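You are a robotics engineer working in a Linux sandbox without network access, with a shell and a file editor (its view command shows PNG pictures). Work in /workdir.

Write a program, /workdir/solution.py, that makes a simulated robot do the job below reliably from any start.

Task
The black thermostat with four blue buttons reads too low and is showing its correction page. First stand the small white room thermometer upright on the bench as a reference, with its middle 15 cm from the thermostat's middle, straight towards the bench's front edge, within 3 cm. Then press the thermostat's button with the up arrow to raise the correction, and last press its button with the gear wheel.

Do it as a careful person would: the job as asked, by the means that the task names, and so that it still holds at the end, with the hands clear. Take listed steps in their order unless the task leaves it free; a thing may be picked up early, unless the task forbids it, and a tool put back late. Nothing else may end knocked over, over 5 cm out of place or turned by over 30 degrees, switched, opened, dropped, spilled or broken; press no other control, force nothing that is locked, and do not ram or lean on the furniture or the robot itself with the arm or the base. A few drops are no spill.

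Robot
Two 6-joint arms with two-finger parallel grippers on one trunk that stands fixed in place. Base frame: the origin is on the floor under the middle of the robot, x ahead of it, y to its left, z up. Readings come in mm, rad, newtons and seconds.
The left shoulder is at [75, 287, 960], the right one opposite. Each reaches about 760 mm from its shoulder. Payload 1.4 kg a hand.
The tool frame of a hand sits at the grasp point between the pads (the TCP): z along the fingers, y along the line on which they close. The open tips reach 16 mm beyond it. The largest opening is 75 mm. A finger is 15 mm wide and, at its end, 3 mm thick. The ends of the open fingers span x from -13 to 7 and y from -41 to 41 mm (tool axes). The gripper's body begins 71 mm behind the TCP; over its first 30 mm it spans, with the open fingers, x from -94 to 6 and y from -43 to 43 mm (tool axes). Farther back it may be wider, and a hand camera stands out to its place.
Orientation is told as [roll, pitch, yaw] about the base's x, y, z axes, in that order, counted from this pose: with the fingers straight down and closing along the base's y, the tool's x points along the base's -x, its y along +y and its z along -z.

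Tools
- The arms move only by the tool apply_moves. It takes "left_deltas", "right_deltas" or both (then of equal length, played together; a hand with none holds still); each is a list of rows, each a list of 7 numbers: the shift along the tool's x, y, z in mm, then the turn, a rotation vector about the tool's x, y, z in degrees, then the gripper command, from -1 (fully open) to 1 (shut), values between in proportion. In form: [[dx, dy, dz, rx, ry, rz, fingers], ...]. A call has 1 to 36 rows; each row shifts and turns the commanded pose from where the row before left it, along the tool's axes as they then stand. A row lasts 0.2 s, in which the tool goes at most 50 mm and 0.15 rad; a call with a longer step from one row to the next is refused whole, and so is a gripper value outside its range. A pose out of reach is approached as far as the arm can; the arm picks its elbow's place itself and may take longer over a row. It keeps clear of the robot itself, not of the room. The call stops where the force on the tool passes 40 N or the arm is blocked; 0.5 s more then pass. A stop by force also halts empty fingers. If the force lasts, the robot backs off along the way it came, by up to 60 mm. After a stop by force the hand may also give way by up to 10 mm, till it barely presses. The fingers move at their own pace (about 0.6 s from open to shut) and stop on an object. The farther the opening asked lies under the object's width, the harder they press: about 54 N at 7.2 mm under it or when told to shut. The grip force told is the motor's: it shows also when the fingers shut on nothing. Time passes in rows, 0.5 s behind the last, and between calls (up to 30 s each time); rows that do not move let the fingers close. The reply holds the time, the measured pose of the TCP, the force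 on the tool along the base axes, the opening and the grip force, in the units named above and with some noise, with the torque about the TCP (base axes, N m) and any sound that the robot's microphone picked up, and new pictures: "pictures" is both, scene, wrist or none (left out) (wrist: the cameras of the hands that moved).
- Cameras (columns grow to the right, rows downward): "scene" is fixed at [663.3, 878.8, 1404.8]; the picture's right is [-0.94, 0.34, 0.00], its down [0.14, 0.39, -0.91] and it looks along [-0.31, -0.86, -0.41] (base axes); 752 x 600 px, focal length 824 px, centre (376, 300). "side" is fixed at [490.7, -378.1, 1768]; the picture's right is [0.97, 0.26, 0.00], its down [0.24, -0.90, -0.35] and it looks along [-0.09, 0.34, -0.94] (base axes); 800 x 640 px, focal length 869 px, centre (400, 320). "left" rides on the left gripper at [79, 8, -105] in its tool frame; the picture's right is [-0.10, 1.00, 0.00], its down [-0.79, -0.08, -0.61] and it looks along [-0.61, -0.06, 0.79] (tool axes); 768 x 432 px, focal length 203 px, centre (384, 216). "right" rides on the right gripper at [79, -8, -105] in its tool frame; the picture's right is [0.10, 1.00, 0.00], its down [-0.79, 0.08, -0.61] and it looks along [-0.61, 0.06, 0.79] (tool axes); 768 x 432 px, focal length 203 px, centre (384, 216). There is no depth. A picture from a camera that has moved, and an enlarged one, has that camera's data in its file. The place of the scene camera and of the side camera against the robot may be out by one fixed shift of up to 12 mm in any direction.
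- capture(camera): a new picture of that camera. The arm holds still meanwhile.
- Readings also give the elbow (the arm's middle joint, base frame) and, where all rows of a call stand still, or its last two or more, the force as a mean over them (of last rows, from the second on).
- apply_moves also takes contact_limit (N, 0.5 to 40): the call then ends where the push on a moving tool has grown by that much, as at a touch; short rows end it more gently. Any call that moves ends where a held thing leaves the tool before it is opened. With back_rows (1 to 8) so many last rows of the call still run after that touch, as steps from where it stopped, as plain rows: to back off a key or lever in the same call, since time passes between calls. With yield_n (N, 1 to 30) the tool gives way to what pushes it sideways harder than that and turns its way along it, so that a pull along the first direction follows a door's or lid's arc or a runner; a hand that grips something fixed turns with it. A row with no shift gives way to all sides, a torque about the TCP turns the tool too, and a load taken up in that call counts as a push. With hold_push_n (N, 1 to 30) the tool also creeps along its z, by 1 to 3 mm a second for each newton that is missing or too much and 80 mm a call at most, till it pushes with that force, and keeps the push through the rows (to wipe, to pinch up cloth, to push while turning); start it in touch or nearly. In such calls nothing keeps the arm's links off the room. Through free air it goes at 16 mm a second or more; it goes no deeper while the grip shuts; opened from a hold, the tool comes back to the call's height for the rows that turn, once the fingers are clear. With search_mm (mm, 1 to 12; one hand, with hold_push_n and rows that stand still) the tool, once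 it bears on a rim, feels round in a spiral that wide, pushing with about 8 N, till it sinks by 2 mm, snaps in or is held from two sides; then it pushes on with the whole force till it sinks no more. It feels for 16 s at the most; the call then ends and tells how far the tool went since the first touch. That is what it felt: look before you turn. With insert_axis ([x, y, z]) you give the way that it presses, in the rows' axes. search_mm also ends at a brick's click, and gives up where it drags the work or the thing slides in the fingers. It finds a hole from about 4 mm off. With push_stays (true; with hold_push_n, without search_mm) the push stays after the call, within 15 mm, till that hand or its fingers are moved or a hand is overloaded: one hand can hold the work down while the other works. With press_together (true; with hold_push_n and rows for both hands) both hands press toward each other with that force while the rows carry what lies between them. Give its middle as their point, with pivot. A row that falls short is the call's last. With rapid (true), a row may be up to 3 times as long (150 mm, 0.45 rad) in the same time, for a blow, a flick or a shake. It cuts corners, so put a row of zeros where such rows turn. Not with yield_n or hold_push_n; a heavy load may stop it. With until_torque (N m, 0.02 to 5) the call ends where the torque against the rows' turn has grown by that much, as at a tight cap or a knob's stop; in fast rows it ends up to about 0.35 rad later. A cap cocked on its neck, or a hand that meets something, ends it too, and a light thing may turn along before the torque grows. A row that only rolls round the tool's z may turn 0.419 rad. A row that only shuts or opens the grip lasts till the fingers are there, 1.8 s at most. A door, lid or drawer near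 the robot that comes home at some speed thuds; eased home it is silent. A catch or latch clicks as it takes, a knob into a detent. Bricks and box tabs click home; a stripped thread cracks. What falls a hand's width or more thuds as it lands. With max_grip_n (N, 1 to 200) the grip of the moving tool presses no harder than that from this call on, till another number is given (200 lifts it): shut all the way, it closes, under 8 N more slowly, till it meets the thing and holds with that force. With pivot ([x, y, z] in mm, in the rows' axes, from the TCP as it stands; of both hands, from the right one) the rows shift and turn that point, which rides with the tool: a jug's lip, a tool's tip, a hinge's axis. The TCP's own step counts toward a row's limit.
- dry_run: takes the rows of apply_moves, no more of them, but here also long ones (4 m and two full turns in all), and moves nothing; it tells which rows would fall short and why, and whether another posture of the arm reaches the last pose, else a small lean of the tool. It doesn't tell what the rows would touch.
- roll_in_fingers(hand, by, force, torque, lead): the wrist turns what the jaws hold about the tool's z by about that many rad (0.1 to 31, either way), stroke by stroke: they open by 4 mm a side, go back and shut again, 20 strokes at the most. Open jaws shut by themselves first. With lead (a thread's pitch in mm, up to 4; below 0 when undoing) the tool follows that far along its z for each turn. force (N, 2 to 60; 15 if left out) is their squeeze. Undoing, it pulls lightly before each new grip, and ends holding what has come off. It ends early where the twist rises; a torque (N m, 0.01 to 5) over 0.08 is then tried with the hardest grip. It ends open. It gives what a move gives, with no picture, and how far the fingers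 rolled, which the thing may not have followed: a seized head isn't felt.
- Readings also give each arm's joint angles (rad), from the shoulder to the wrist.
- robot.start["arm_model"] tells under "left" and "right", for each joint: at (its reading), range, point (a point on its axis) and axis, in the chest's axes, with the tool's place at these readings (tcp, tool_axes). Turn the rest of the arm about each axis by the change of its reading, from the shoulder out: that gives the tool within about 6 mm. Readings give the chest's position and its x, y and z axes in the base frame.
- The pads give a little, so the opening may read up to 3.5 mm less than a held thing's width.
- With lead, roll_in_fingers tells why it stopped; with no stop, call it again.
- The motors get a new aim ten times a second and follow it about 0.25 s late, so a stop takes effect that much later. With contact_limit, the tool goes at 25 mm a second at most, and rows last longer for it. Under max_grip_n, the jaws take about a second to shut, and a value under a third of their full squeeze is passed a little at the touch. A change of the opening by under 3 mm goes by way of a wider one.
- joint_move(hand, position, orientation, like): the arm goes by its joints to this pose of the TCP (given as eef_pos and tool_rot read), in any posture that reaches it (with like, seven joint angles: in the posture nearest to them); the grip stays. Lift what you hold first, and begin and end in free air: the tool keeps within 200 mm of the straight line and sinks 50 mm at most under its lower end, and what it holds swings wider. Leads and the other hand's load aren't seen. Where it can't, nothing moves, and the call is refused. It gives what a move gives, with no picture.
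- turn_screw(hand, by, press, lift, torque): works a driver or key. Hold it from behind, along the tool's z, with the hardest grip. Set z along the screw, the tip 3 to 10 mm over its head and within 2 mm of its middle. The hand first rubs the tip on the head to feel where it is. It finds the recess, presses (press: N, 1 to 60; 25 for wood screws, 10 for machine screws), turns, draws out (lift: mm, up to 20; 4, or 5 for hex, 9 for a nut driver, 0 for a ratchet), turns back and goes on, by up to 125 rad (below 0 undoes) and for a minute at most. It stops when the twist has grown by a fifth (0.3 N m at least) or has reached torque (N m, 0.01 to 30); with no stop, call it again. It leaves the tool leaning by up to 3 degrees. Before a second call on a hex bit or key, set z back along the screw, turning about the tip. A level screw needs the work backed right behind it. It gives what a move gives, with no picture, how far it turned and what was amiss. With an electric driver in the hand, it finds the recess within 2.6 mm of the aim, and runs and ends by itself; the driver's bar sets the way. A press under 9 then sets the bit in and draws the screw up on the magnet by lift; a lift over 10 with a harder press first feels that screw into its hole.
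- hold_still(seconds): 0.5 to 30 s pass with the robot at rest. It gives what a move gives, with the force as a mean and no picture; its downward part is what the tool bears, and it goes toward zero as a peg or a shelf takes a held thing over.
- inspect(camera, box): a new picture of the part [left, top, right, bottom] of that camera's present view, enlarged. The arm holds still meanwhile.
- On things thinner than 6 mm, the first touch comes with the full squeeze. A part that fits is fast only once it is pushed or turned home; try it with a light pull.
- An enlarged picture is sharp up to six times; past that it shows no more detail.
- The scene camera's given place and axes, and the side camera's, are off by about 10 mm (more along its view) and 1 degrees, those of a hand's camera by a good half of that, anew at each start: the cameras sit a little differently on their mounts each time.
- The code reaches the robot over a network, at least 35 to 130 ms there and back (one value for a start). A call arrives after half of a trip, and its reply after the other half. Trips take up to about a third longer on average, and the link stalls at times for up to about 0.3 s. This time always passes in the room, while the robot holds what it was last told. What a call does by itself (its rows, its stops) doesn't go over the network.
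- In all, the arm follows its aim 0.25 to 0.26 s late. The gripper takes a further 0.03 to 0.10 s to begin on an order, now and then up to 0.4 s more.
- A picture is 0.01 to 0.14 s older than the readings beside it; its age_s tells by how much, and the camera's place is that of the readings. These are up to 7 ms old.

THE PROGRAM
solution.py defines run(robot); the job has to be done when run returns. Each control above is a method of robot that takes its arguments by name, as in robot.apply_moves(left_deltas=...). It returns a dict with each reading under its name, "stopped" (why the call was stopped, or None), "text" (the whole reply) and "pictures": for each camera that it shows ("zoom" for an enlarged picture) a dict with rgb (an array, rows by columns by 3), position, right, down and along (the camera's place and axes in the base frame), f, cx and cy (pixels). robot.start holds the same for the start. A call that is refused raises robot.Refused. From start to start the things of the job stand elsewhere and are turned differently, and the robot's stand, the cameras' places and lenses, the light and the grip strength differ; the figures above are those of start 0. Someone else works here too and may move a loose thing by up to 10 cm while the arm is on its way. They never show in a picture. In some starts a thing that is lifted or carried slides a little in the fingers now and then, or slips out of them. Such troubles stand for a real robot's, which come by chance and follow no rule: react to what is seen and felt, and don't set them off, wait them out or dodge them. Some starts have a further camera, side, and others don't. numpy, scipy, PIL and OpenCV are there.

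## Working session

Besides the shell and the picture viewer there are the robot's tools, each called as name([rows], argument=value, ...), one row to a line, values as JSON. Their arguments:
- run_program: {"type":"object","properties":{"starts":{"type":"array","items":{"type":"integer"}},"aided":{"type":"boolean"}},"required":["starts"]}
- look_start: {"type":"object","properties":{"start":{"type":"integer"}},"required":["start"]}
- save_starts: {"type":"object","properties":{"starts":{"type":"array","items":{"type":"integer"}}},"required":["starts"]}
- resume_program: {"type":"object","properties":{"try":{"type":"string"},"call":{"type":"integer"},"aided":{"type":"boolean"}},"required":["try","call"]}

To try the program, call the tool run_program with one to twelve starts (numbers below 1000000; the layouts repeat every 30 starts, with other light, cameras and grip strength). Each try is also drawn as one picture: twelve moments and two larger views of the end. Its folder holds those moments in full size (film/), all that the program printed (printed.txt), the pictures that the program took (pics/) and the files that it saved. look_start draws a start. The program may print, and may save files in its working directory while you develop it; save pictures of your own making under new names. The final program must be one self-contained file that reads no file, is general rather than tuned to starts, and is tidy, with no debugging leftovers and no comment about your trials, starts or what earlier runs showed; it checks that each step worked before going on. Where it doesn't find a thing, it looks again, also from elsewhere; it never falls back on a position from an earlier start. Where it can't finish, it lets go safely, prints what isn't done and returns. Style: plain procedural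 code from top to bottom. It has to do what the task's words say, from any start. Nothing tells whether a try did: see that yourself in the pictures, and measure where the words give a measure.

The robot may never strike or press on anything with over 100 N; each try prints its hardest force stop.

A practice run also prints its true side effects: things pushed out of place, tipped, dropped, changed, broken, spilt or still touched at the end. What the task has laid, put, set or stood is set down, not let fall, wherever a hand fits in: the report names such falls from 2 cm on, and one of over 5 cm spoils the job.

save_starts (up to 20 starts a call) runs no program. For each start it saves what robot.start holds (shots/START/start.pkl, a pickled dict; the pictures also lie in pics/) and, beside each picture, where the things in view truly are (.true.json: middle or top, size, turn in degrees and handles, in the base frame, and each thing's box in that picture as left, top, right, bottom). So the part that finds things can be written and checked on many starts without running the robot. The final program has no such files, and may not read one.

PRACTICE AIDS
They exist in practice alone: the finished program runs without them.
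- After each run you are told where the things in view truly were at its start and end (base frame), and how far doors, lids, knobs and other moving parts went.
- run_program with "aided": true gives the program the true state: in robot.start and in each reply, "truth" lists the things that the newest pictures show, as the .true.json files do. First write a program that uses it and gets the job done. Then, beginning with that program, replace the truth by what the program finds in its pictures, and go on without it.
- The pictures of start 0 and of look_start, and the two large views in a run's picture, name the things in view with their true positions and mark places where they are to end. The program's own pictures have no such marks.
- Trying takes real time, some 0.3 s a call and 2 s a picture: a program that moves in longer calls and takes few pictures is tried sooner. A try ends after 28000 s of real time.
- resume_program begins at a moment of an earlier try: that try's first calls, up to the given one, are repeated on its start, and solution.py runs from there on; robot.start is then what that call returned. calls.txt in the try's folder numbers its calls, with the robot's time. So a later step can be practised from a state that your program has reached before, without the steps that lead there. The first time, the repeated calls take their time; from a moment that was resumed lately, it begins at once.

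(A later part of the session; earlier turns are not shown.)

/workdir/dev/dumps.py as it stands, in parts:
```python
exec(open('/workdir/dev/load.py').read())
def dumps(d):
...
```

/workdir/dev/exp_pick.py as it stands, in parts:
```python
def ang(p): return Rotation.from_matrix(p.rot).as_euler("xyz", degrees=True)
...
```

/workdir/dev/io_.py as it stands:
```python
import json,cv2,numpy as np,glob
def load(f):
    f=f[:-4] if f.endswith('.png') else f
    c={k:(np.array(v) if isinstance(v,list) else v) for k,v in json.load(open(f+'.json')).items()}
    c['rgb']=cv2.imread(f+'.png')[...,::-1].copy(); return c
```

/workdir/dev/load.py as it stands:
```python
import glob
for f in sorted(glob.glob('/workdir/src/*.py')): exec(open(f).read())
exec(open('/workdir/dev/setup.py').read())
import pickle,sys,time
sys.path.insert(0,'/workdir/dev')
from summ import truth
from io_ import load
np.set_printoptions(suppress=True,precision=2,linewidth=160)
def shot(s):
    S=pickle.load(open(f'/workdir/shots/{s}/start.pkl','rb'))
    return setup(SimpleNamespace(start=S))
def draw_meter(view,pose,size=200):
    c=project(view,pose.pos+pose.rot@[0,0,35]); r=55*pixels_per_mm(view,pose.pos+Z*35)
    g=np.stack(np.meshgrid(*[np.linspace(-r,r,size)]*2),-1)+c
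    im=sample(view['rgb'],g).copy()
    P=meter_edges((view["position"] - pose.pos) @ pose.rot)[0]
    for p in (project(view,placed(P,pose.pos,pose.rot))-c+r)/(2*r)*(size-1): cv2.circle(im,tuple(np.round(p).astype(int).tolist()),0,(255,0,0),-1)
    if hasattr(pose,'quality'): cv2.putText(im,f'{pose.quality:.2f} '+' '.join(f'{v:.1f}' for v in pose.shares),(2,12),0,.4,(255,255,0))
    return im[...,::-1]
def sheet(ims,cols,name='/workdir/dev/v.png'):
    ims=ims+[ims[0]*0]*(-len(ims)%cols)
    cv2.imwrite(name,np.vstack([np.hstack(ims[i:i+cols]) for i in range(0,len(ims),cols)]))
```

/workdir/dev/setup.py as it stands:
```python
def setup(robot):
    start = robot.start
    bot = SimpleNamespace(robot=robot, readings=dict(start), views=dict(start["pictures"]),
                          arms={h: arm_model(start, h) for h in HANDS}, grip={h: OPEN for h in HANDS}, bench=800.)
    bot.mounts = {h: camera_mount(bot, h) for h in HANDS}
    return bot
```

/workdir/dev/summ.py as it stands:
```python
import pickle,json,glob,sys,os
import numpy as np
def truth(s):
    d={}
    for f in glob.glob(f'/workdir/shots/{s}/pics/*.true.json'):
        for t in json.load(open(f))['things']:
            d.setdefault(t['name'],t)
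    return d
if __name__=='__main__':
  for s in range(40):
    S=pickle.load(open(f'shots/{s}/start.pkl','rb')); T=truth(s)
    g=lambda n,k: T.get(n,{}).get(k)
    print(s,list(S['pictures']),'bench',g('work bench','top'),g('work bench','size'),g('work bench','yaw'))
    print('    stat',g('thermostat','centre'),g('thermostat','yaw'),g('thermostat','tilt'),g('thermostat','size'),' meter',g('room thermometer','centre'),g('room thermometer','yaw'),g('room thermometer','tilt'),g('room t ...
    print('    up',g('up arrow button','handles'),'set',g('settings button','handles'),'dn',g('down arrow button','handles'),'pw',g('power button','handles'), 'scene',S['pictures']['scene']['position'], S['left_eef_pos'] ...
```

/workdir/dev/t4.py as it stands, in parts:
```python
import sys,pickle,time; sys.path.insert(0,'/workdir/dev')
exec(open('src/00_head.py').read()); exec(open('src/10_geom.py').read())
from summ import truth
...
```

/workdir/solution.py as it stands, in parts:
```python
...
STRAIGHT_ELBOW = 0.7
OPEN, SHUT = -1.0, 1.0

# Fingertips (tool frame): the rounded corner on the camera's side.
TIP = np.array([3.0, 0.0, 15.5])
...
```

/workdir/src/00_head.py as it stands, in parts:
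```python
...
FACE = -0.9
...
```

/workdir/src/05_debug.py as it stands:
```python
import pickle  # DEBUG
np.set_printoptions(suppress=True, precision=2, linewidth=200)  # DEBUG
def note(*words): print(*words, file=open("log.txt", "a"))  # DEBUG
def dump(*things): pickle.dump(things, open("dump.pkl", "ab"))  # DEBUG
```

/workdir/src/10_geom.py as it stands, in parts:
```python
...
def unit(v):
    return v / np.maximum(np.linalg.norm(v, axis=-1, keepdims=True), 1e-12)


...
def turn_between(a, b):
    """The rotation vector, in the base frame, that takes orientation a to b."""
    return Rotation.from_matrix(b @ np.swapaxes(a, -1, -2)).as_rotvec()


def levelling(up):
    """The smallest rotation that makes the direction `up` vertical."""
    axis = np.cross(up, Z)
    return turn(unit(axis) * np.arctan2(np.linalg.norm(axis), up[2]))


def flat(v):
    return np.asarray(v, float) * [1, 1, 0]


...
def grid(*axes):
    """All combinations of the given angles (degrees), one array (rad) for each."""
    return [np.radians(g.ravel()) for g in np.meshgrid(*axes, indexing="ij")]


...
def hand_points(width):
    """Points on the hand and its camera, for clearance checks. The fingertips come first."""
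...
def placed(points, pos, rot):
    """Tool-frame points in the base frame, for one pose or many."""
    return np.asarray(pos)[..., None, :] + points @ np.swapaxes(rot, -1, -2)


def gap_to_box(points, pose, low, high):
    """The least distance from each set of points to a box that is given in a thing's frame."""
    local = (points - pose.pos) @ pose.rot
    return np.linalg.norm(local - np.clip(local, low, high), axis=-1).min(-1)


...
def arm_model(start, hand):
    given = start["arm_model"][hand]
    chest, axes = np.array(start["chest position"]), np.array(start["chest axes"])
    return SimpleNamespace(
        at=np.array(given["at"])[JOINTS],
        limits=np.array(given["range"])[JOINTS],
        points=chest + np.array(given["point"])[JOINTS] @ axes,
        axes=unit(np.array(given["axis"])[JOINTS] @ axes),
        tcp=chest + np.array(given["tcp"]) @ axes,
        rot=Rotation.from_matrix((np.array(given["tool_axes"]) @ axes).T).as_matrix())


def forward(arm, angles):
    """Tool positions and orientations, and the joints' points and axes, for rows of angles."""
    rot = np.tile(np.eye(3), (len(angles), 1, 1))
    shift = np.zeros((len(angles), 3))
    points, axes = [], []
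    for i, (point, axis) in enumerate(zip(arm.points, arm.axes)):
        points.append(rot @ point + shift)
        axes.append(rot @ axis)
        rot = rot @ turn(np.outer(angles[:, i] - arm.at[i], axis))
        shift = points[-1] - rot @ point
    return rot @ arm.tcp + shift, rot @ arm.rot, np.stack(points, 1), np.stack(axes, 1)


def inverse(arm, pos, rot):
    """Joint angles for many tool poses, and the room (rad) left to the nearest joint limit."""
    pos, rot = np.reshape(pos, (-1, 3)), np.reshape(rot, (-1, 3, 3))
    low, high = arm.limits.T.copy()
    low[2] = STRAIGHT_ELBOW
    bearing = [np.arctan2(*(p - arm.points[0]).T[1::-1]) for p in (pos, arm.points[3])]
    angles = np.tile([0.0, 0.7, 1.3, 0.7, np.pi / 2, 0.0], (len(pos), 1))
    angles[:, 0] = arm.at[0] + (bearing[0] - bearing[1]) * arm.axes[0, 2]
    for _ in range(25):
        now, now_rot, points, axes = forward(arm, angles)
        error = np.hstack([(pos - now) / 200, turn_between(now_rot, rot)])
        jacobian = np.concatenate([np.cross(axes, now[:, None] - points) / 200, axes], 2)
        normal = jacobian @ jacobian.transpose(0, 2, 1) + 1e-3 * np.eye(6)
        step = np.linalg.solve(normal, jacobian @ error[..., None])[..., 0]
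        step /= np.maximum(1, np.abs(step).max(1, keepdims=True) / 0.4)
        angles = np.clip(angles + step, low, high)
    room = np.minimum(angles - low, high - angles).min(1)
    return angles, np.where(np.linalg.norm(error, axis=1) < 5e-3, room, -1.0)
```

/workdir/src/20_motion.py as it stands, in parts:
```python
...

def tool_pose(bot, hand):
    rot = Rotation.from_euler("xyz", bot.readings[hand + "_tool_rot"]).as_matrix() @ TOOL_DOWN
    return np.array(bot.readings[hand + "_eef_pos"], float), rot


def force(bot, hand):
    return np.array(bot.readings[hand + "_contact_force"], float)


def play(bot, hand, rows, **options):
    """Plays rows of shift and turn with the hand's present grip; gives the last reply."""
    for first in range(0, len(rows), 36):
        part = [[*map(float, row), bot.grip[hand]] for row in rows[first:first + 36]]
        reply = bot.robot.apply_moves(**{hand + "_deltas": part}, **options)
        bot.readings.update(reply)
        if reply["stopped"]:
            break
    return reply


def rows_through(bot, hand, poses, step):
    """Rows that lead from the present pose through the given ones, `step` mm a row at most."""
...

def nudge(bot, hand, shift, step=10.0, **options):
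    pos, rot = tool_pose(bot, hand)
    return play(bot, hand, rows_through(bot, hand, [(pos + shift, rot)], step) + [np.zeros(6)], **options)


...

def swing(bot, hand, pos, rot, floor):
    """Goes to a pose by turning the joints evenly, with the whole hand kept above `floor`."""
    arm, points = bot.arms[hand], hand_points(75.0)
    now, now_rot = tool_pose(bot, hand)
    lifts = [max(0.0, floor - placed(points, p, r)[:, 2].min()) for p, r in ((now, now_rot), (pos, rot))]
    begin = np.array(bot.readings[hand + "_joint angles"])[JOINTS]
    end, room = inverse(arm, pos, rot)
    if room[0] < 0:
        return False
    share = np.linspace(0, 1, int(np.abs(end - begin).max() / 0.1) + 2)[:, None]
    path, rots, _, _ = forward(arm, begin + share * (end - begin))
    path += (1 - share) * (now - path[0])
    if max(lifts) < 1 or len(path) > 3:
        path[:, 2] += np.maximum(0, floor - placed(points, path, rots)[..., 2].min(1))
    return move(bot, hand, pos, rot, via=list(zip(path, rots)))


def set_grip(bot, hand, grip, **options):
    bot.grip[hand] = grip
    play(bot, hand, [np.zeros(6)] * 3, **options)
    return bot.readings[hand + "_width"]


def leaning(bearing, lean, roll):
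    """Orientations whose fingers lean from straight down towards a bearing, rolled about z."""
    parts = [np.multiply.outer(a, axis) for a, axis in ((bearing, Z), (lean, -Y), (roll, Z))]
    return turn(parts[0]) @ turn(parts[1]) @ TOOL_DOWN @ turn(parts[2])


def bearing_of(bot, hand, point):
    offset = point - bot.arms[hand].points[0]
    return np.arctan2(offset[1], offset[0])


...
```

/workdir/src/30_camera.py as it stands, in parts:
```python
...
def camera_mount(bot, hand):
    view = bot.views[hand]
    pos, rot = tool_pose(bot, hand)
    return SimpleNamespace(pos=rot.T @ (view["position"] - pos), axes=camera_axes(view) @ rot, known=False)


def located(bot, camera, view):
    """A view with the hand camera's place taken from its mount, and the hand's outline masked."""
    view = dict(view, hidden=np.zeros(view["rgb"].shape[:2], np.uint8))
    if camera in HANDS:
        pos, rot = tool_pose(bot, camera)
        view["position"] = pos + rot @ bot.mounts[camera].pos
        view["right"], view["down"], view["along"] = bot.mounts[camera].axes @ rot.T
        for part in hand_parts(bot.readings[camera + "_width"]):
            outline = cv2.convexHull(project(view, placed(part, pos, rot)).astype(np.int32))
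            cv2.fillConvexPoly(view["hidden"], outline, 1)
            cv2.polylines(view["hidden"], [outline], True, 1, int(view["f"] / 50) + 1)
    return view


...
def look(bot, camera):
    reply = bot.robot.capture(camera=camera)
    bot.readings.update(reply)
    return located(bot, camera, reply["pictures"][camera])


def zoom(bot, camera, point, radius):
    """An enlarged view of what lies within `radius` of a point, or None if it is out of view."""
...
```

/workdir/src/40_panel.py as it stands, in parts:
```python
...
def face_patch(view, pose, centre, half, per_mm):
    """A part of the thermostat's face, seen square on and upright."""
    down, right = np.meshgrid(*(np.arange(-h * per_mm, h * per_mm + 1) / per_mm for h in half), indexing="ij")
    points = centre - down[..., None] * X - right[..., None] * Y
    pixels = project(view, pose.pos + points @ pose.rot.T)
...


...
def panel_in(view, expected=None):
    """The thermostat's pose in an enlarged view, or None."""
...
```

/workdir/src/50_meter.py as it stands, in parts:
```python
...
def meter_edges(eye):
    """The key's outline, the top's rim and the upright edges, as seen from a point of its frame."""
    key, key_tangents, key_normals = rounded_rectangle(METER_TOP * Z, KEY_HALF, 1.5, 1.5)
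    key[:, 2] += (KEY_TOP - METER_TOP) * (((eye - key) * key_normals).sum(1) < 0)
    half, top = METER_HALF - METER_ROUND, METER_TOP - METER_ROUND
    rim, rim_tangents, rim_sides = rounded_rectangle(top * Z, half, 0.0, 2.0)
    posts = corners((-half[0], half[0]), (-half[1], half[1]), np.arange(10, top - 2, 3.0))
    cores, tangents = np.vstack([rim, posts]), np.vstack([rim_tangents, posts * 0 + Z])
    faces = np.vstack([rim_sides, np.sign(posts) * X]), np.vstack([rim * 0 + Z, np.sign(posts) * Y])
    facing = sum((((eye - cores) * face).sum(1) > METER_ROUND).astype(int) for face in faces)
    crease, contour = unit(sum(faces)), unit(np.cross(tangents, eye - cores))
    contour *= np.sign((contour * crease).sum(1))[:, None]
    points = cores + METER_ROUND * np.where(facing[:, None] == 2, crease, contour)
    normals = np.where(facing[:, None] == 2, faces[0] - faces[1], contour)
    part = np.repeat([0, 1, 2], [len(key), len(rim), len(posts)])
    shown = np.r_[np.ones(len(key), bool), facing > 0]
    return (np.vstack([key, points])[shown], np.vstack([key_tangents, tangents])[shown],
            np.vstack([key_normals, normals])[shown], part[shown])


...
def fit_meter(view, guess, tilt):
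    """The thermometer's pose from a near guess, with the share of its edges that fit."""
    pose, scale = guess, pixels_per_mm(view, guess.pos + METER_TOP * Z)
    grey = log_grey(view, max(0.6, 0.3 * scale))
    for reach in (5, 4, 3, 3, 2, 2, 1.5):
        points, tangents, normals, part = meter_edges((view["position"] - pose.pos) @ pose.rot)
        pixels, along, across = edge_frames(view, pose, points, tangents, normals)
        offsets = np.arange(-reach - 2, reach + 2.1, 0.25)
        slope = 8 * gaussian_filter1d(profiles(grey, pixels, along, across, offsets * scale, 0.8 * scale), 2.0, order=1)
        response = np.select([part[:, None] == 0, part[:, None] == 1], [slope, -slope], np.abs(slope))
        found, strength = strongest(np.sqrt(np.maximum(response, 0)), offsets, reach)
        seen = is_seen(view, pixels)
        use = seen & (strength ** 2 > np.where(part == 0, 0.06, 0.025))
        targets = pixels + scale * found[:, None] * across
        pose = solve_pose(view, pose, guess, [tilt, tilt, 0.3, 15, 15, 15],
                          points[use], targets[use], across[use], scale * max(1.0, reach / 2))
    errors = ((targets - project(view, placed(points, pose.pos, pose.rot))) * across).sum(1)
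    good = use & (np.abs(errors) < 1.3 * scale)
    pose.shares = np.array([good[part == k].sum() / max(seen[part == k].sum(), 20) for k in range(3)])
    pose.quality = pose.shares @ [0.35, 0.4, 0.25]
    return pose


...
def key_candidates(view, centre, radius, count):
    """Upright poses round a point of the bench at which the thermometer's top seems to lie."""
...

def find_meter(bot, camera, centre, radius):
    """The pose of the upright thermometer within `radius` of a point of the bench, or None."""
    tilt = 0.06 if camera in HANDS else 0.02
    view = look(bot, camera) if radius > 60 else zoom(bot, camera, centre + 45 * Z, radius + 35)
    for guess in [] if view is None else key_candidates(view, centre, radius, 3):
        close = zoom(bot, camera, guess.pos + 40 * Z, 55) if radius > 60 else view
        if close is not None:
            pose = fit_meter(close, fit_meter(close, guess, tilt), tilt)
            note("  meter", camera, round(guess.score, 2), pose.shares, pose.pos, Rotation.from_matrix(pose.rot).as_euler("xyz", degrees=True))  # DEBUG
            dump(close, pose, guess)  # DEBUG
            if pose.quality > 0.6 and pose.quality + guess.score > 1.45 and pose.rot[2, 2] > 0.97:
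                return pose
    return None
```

View /workdir/dev/v.png

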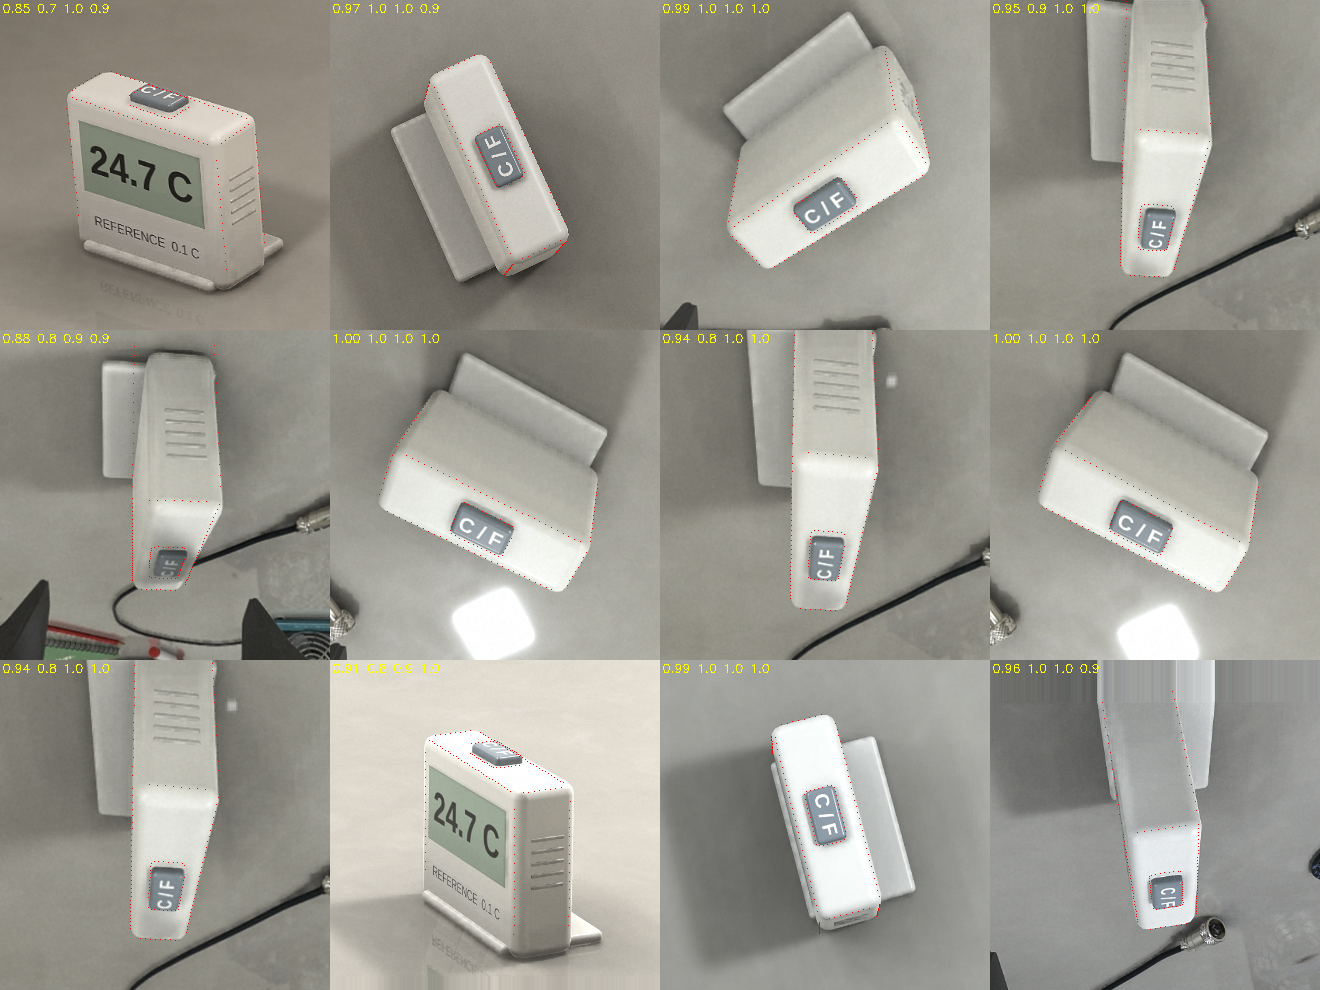

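```bash
cd /workdir; sed -i 's/^KEY_HALF = .*/KEY_HALF = np.array([9.0, 5.0])/' src/00_head.py; cat > /tmp/a.py <<'E'
exec(open('/workdir/dev/load.py').read())
note=lambda *a:None
ims=[]
for d in ('007_start28','007_start9','007_start13'):
    fs=sorted(glob.glob(f'runs/{d}/pics/*zoom.png')); p=None; n=0
    T={int(l.split()[0]):l.split()[1] for l in open(f'runs/{d}/calls.txt') if l[0].isdigit()}
    for f in (fs[:1]+fs[5:14]+fs[-24:] if d!='007_start13' else fs[:1]+fs[5:20]):
        v=load(f); v['hidden']=np.zeros(v['rgb'].shape[:2],np.uint8)
        p=panel_in(v)
        if p is None: continue
        im=face_patch(v,p,FACE*Z,(8,16),4.5)[0].astype(np.uint8)[...,::-1].copy()
        cv2.putText(im,str(T.get(int(f.split('/')[-1][:3]))),(0,9),0,.35,(0,255,255)); ims.append(im)
sheet(ims,9)
E
python3 /tmp/a.py; rm -f log.txt
```

```text
(no output)
```

View /workdir/dev/v.png

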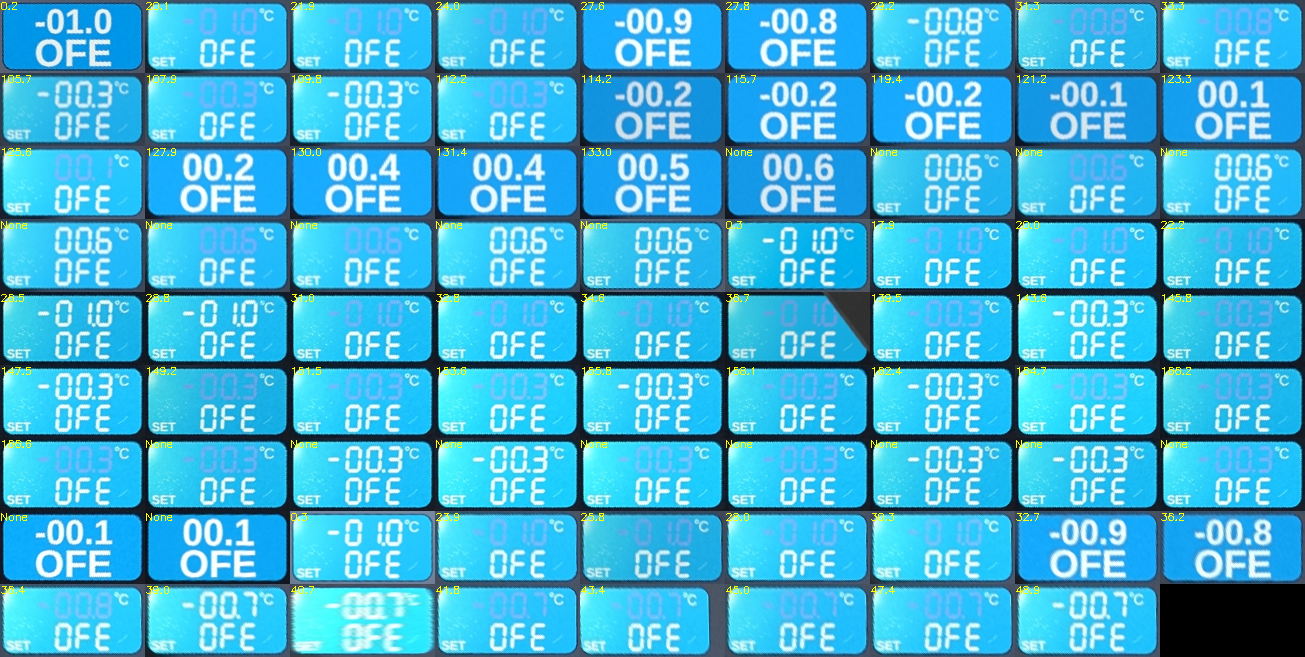

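```bash
cd /workdir; cat > src/00_head.py <<'E'
"""Stands the room thermometer 15 cm before the thermostat, then presses its up and gear buttons.

Both things are found by fitting their outlines to the pictures. The fixed cameras give a rough
place; every close move is steered by the camera on the hand. Lengths are in mm, angles in rad.
"""
import itertools
import time
from types import SimpleNamespace

import cv2
import numpy as np
from scipy.ndimage import gaussian_filter1d
from scipy.spatial.transform import Rotation

X, Y, Z = np.eye(3)
HANDS = ("left", "right")
TOOL_DOWN = np.diag([-1.0, 1.0, -1.0])
JOINTS = [0, 1, 3, 4, 5, 6]
STRAIGHT_ELBOW = 0.5
OPEN, SHUT = -1.0, 1.0

# Fingertips (tool frame): the rounded corner on the camera's side.
TIP = np.array([3.0, 0.0, 15.5])
TIP_INSET = 1.83
TIP_BULGE = 0.4

# Thermostat frame: origin between the buttons' tops, x up the display, y to its left, z up.
FACE = -0.9
PANEL_HEIGHT = 57.0
BUTTONS = {"up": np.array([7.6, 25.75, 0.0]), "down": np.array([-7.6, 25.75, 0.0]),
           "gear": np.array([7.6, -25.75, 0.0]), "power": np.array([-7.6, -25.75, 0.0])}
THERMOSTAT_MIDDLE = np.array([0.0, 1.0, -28.0])
THERMOSTAT_BOXES = [((-36, -47, -60), (36, 49, 0)), ((36, -22, -50), (64, 22, -8)), ((-24, -90, -38), (6, -47, -14))]

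# Thermometer frame: origin on the bench under its key, x along its width, z up.
METER_HALF = np.array([33.0, 11.0])
METER_TOP = 58.0
METER_ROUND = 3.0
KEY_HALF = np.array([9.0, 5.0])
KEY_TOP = 61.0
METER_BOXES = [((-33, -11, 0), (33, 11, 61)), ((-28, -25, 0), (28, 25, 4))]
CELL = 1.5

TO_GOAL = -150.0 * X
GRIP_HEIGHT = 36.0
GRIP_FORCE = 25.0
CARRY_HEIGHT = 24.0
HOVER = 6.0
E
python3 - <<'E'
import re
def sub(f,a,b):
    s=open(f).read(); assert a in s,(f,a); open(f,'w').write(s.replace(a,b))
f='src/10_geom.py'
sub(f,'''def gap_to_box(points, pose, low, high):
    """The least distance from each set of points to a box that is given in a thing's frame."""
    local = (points - pose.pos) @ pose.rot
    return np.linalg.norm(local - np.clip(local, low, high), axis=-1).min(-1)
''','''def gap_to(points, pose, boxes):
    """The least distance from each set of points to the boxes that make up a thing."""
    local = (points - pose.pos) @ pose.rot
    return np.min([np.linalg.norm(local - np.clip(local, *box), axis=-1).min(-1) for box in boxes], 0)
''')
sub(f,'''        rot=Rotation.from_matrix((np.array(given["tool_axes"]) @ axes).T).as_matrix())''','''        rot=Rotation.from_matrix((np.array(given["tool_axes"]) @ axes).T).as_matrix(),
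        bend=np.eye(3))''')
sub(f,'rot @ arm.rot, np.stack','rot @ arm.rot @ arm.bend, np.stack')
sub(f,'''    room = np.minimum(angles - low, high - angles).min(1)''','''    room = np.minimum((angles - low) * [1, 1, 0.5, 1, 1, 1], high - angles).min(1)''')
sub(f,'''    """Joint angles for many tool poses, and the room (rad) left to the nearest joint limit."""''','''    """Joint angles for many tool poses, and the room left to the nearest limit (-1 out of reach).

    The elbow's room counts half, since a nearly straight elbow adds little reach.
    """''')
f='src/20_motion.py'
sub(f,'''def tool_pose(bot, hand):
    rot = Rotation.from_euler("xyz", bot.readings[hand + "_tool_rot"]).as_matrix() @ TOOL_DOWN
    return np.array(bot.readings[hand + "_eef_pos"], float), rot
''','''def tool_pose(bot, hand):
    """The TCP as read, and the hand's orientation with the bend that the readings don't show."""
    rot = Rotation.from_euler("xyz", bot.readings[hand + "_tool_rot"]).as_matrix() @ TOOL_DOWN
    return np.array(bot.readings[hand + "_eef_pos"], float), rot @ bot.arms[hand].bend


def learn_bend(bot, hand, seen, correction):
    """Takes a turn that sets a seen thing right as the hand's bend; gives the thing's mended pose."""
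    pos, rot = tool_pose(bot, hand)
    bend = bot.arms[hand].bend @ rot.T @ correction @ rot
    note("  bend", hand, Rotation.from_matrix(bend).as_rotvec(degrees=True))  # DEBUG
    if Rotation.from_matrix(bend).magnitude() > 0.21:
        return seen
    bot.arms[hand].bend = bend
    return SimpleNamespace(pos=pos + correction @ (seen.pos - pos), rot=correction @ seen.rot)
''')
sub(f,'''    """Plays rows of shift and turn with the hand's present grip; gives the last reply."""
    for first in range(0, len(rows), 36):
        part = [[*map(float, row), bot.grip[hand]] for row in rows[first:first + 36]]
        reply = bot.robot.apply_moves(**{hand + "_deltas": part}, **options)
        bot.readings.update(reply)
        if reply["stopped"]:
            break
    return reply
''','''    """Plays rows of shift and turn with the hand's present grip; tells whether they all ran."""
    rows = (np.reshape(rows, (-1, 3)) @ bot.arms[hand].bend.T).reshape(-1, 6).tolist()
    for first in range(0, len(rows), 36):
        part = [row + [bot.grip[hand]] for row in rows[first:first + 36]]
        reply = bot.robot.apply_moves(**{hand + "_deltas": part}, **options)
        bot.readings.update(reply)
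        bot.clicks += "click" in reply["text"]
        for line in reply["text"].splitlines():  # DEBUG
            if not line.startswith(("left_", "right_", "t:", "chest")) and "joints allow" not in line: note("  !!", reply["t"], line)  # DEBUG
        if reply["stopped"] or "out of reach" in reply["text"]:
            return False
    return True
''')
s=open(f).read()
a=s.index('def nudge'); b=s.index('def swing')
s=s[:a]+'''def go(bot, hand, poses, step):
    return play(bot, hand, rows_through(bot, hand, poses, step) + [STILL])


def move(bot, hand, pos, rot, via=(), step=25.0, within=6.0):
    """Goes along straight lines to a pose and trims what the soft joints leave over."""
    if inverse(bot.arms[hand], pos, rot)[1][0] <= 0:
        return False
    poses = [*via, (pos, rot)]
    for _ in range(4):
        if not go(bot, hand, poses, step):
            return False
        now, now_rot = tool_pose(bot, hand)
        if np.linalg.norm((now - pos) * [1, 1, 0.6]) < within and np.linalg.norm(turn_between(now_rot, rot)) < 0.04:
            return True
        poses = poses[-1:]
    return np.linalg.norm(now - pos) < within + 10


def rise(bot, hand, height):
    """Lifts the hand straight up, or up and back where the arm is too stretched for that."""
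    pos, rot = tool_pose(bot, hand)
    ends = pos + height * Z + np.outer([0, 15, 30, 50], unit(flat(bot.arms[hand].points[0] - pos)))
    room = inverse(bot.arms[hand], ends, [rot] * len(ends))[1]
    return go(bot, hand, [(ends[np.minimum(room, 0.08).argmax()], rot)], 14.0)


'''+s[b:]
s=s.replace('[np.zeros(6)] * 3','[STILL] * 3')
s=s.replace('''def force(bot, hand):
    return np.array(bot.readings[hand + "_contact_force"], float)


''','')
open(f,'w').write(s)
sub('src/00_head.py','OPEN, SHUT = -1.0, 1.0\n','OPEN, SHUT = -1.0, 1.0\nSTILL = np.zeros(6)\n')
sub('src/05_debug.py','def dump','def force(bot, hand): return np.array(bot.readings[hand + "_contact_force"], float)  # DEBUG\ndef ang(p): return Rotation.from_matrix(p.rot).as_euler("xyz", degrees=True)  # DEBUG\ndef dump')

f='src/50_meter.py'
sub(f,'''    crease, contour = unit(sum(faces)), unit''','''    crease, contour = unit(sum(faces) * [1, 1, 0.6]), unit''')
sub(f,'''np.r_[np.ones(len(key), bool), facing > 0]''','''np.r_[np.full(len(key), eye[2] > KEY_TOP + 10), facing > 0]''')
sub(f,'''    pose.shares = np.array([good[part == k].sum() / max(seen[part == k].sum(), 20) for k in range(3)])
    pose.quality = pose.shares @ [0.35, 0.4, 0.25]
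''','''    pose.shares = np.array([good[part == k].sum() / max(seen[part == k].sum(), 20) for k in range(3)])  # DEBUG
    weights = np.array([2.0, 1.0, 1.0])[part]
    pose.quality = weights[good].sum() / max(weights[seen].sum(), 0.7 * weights.sum())
''')
s=open(f).read()
s=s[:s.index('def find_meter')]+'''def best_fit(view, guesses, tilt):
    """The best of the fits from several guesses, or None if none is a standing thermometer."""
    fits = [fit_meter(view, guess, tilt) for guess in guesses]
    pose = fit_meter(view, max(fits, key=lambda fit: fit.quality), tilt)
    note("  meter", pose.quality.round(2), pose.shares, pose.pos, ang(pose), [round(getattr(g, "score", 0), 2) for g in guesses[:1]])  # DEBUG
    dump(view, pose, guesses[0])  # DEBUG
    return pose if pose.quality > 0.72 and pose.rot[2, 2] > 0.97 else None


def near_guesses(view, pose, spread):
    """A pose, and the same shifted to each side across the line of sight."""
    return [SimpleNamespace(pos=pose.pos + spread * shift, rot=pose.rot)
            for shift in (0, view["right"], -view["right"], view["down"], -view["down"])]


def find_meter(bot, camera, centre, radius):
    """The pose of the upright thermometer within `radius` of a point of the bench, or None."""
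    view = look(bot, camera)
    for guess in key_candidates(view, centre, radius, 3):
        close = zoom(bot, camera, guess.pos + 35 * Z, 55)
        pose = close and best_fit(close, [guess] + near_guesses(close, guess, 3)[1:], 0.06 if camera in HANDS else 0.02)
        if pose and pose.quality + guess.score > 1.35:
            return pose if camera not in HANDS else learn_bend(bot, camera, pose, levelling(pose.rot[:, 2]))
    return None


def follow_meter(bot, hand, meter):
    """Sees the thermometer anew close to where it was; gives its pose or None."""
    view = zoom(bot, hand, meter.pos + 35 * Z, 60)
    if view is None:
        return None
    pose = (best_fit(view, near_guesses(view, meter, 5), 0.03)
            or best_fit(view, near_guesses(view, meter, 11) + key_candidates(view, meter.pos, 35, 2), 0.03))
    return pose and learn_bend(bot, hand, pose, levelling(pose.rot[:, 2]))
'''
open(f,'w').write(s)
sub('src/30_camera.py','''    view = dict(view, hidden=np.zeros(view["rgb"].shape[:2], np.uint8))
''','''    view = dict(view, hidden=np.zeros(view["rgb"].shape[:2], np.uint8))
    view.update({key: np.array(view[key], float) for key in ("position", "right", "down", "along")})
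''')
E
cat > dev/setup.py <<'E'
def setup(robot):
    start = robot.start
    bot = SimpleNamespace(robot=robot, readings=dict(start), views=dict(start["pictures"]), clicks=0,
                          arms={h: arm_model(start, h) for h in HANDS}, grip={h: OPEN for h in HANDS}, bench=800.)
    bot.mounts = {h: camera_mount(bot, h) for h in HANDS}
    return bot
E
cat > /tmp/a.py <<'E'
exec(open('/workdir/dev/load.py').read())
bot=shot(13); hand='left'
for target in ([689,52,856],[694,103,857],[660,0,857]):
  target=np.array(target,float); print(target)
  for lo,hi in ((.3,.5),(.2,.3),(.1,.2),(-.1,.1),(-.35,-.2)):
    bearing, lean, roll = grid(range(-40, 41, 10), range(15, 76, 3), range(-120, 121, 5))
    rots = leaning(bearing + bearing_of(bot, hand, target), lean, roll); d=-rots[:,2,:]
    k=(d[:,0]>lo)&(d[:,0]<hi); rots,d=rots[k],d[k]
    pos=target-rots@TIP; st=-d@unit(bot.mounts[hand].pos-TIP)
    room=np.minimum(inverse(bot.arms[hand],pos,rots)[1],inverse(bot.arms[hand],pos+30*Z,rots)[1])
    gap=gap_to(placed(hand_points(0.)[8:],pos,rots),SimpleNamespace(pos=target-BUTTONS['gear'],rot=np.eye(3)),THERMOSTAT_BOXES)
    o=''
    for r in (.1,.15,.2,.25,.3):
        s=np.where((room>r)&(gap>4),st,-9); j=s.argmax(); o+=f' | {r}: {s[j]:.2f} {d[j]} g{gap[j]:.0f}' if s[j]>-9 else ' | -'
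    print(lo,hi,o)
E
python3 /tmp/a.py
```

```text
[689.  52. 856.]
0.3 0.5  | 0.1: 0.44 [ 0.35 -0.61  0.71] g10 | 0.15: 0.44 [ 0.31 -0.67  0.67] g9 | 0.2: 0.44 [ 0.31 -0.67  0.67] g9 | 0.25: 0.40 [ 0.33 -0.7   0.63] g7 | 0.3: 0.36 [ 0.34 -0.73  0.59] g6
0.2 0.3  | 0.1: 0.51 [ 0.24 -0.66  0.71] g10 | 0.15: 0.51 [ 0.24 -0.66  0.71] g10 | 0.2: 0.47 [ 0.25 -0.7   0.67] g8 | 0.25: 0.47 [ 0.2  -0.75  0.63] g7 | 0.3: 0.43 [ 0.21 -0.78  0.59] g6
0.1 0.2  | 0.1: 0.60 [ 0.12 -0.66  0.74] g11 | 0.15: 0.57 [ 0.12 -0.7   0.71] g10 | 0.2: 0.57 [ 0.12 -0.7   0.71] g10 | 0.25: 0.54 [ 0.13 -0.73  0.67] g9 | 0.3: 0.50 [ 0.13 -0.77  0.63] g7
-0.1 0.1  | 0.1: 0.72 [-0.05 -0.63  0.78] g10 | 0.15: 0.70 [-0.06 -0.67  0.74] g9 | 0.2: 0.67 [-0.06 -0.7   0.71] g8 | 0.25: 0.67 [-0.06 -0.7   0.71] g8 | 0.3: 0.64 [-0.06 -0.74  0.67] g7
-0.35 -0.2  | 0.1: 0.80 [-0.22 -0.59  0.78] g5 | 0.15: 0.77 [-0.31 -0.67  0.67] g6 | 0.2: 0.75 [-0.33 -0.7   0.63] g6 | 0.25: 0.72 [-0.34 -0.73  0.59] g6 | 0.3: 0.65 [-0.21 -0.78  0.59] g4
[694. 103. 857.]
0.3 0.5  | 0.1: 0.48 [ 0.33 -0.58  0.74] g11 | 0.15: 0.44 [ 0.35 -0.61  0.71] g10 | 0.2: 0.44 [ 0.31 -0.67  0.67] g9 | 0.25: 0.44 [ 0.31 -0.67  0.67] g9 | 0.3: 0.40 [ 0.33 -0.7   0.63] g7
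0.2 0.3  | 0.1: 0.54 [ 0.23 -0.63  0.74] g11 | 0.15: 0.54 [ 0.23 -0.63  0.74] g11 | 0.2: 0.51 [ 0.24 -0.66  0.71] g10 | 0.25: 0.47 [ 0.25 -0.7   0.67] g8 | 0.3: 0.47 [ 0.2  -0.75  0.63] g7
0.1 0.2  | 0.1: 0.63 [ 0.11 -0.62  0.78] g12 | 0.15: 0.60 [ 0.12 -0.66  0.74] g11 | 0.2: 0.60 [ 0.12 -0.66  0.74] g11 | 0.25: 0.57 [ 0.12 -0.7   0.71] g10 | 0.3: 0.54 [ 0.13 -0.73  0.67] g9
-0.1 0.1  | 0.1: 0.74 [-0.05 -0.59  0.81] g11 | 0.15: 0.72 [-0.05 -0.63  0.78] g10 | 0.2: 0.70 [-0.06 -0.67  0.74] g9 | 0.25: 0.70 [-0.06 -0.67  0.74] g9 | 0.3: 0.67 [-0.06 -0.7   0.71] g8
-0.35 -0.2  | 0.1: 0.85 [-0.25 -0.53  0.81] g5 | 0.15: 0.83 [-0.27 -0.57  0.78] g4 | 0.2: 0.80 [-0.22 -0.59  0.78] g5 | 0.25: 0.76 [-0.24 -0.66  0.71] g5 | 0.3: 0.74 [-0.25 -0.7   0.67] g5
[660.   0. 857.]
0.3 0.5  | 0.1: 0.44 [ 0.35 -0.61  0.71] g10 | 0.15: 0.44 [ 0.31 -0.67  0.67] g9 | 0.2: 0.44 [ 0.31 -0.67  0.67] g9 | 0.25: 0.40 [ 0.33 -0.7   0.63] g7 | 0.3: 0.36 [ 0.34 -0.73  0.59] g6
0.2 0.3  | 0.1: 0.54 [ 0.23 -0.63  0.74] g11 | 0.15: 0.51 [ 0.24 -0.66  0.71] g10 | 0.2: 0.47 [ 0.25 -0.7   0.67] g8 | 0.25: 0.47 [ 0.25 -0.7   0.67] g8 | 0.3: 0.47 [ 0.2  -0.75  0.63] g7
0.1 0.2  | 0.1: 0.60 [ 0.12 -0.66  0.74] g11 | 0.15: 0.60 [ 0.12 -0.66  0.74] g11 | 0.2: 0.57 [ 0.12 -0.7   0.71] g10 | 0.25: 0.54 [ 0.13 -0.73  0.67] g9 | 0.3: 0.50 [ 0.13 -0.77  0.63] g7
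-0.1 0.1  | 0.1: 0.72 [-0.05 -0.63  0.78] g10 | 0.15: 0.70 [-0.06 -0.67  0.74] g9 | 0.2: 0.70 [-0.06 -0.67  0.74] g9 | 0.25: 0.67 [-0.06 -0.7   0.71] g8 | 0.3: 0.64 [-0.06 -0.74  0.67] g7
-0.35 -0.2  | 0.1: 0.85 [-0.25 -0.53  0.81] g5 | 0.15: 0.80 [-0.22 -0.59  0.78] g5 | 0.2: 0.71 [-0.27 -0.73  0.63] g5 | 0.25: 0.69 [-0.28 -0.76  0.59] g5 | 0.3: 0.66 [-0.29 -0.79  0.54] g5
```

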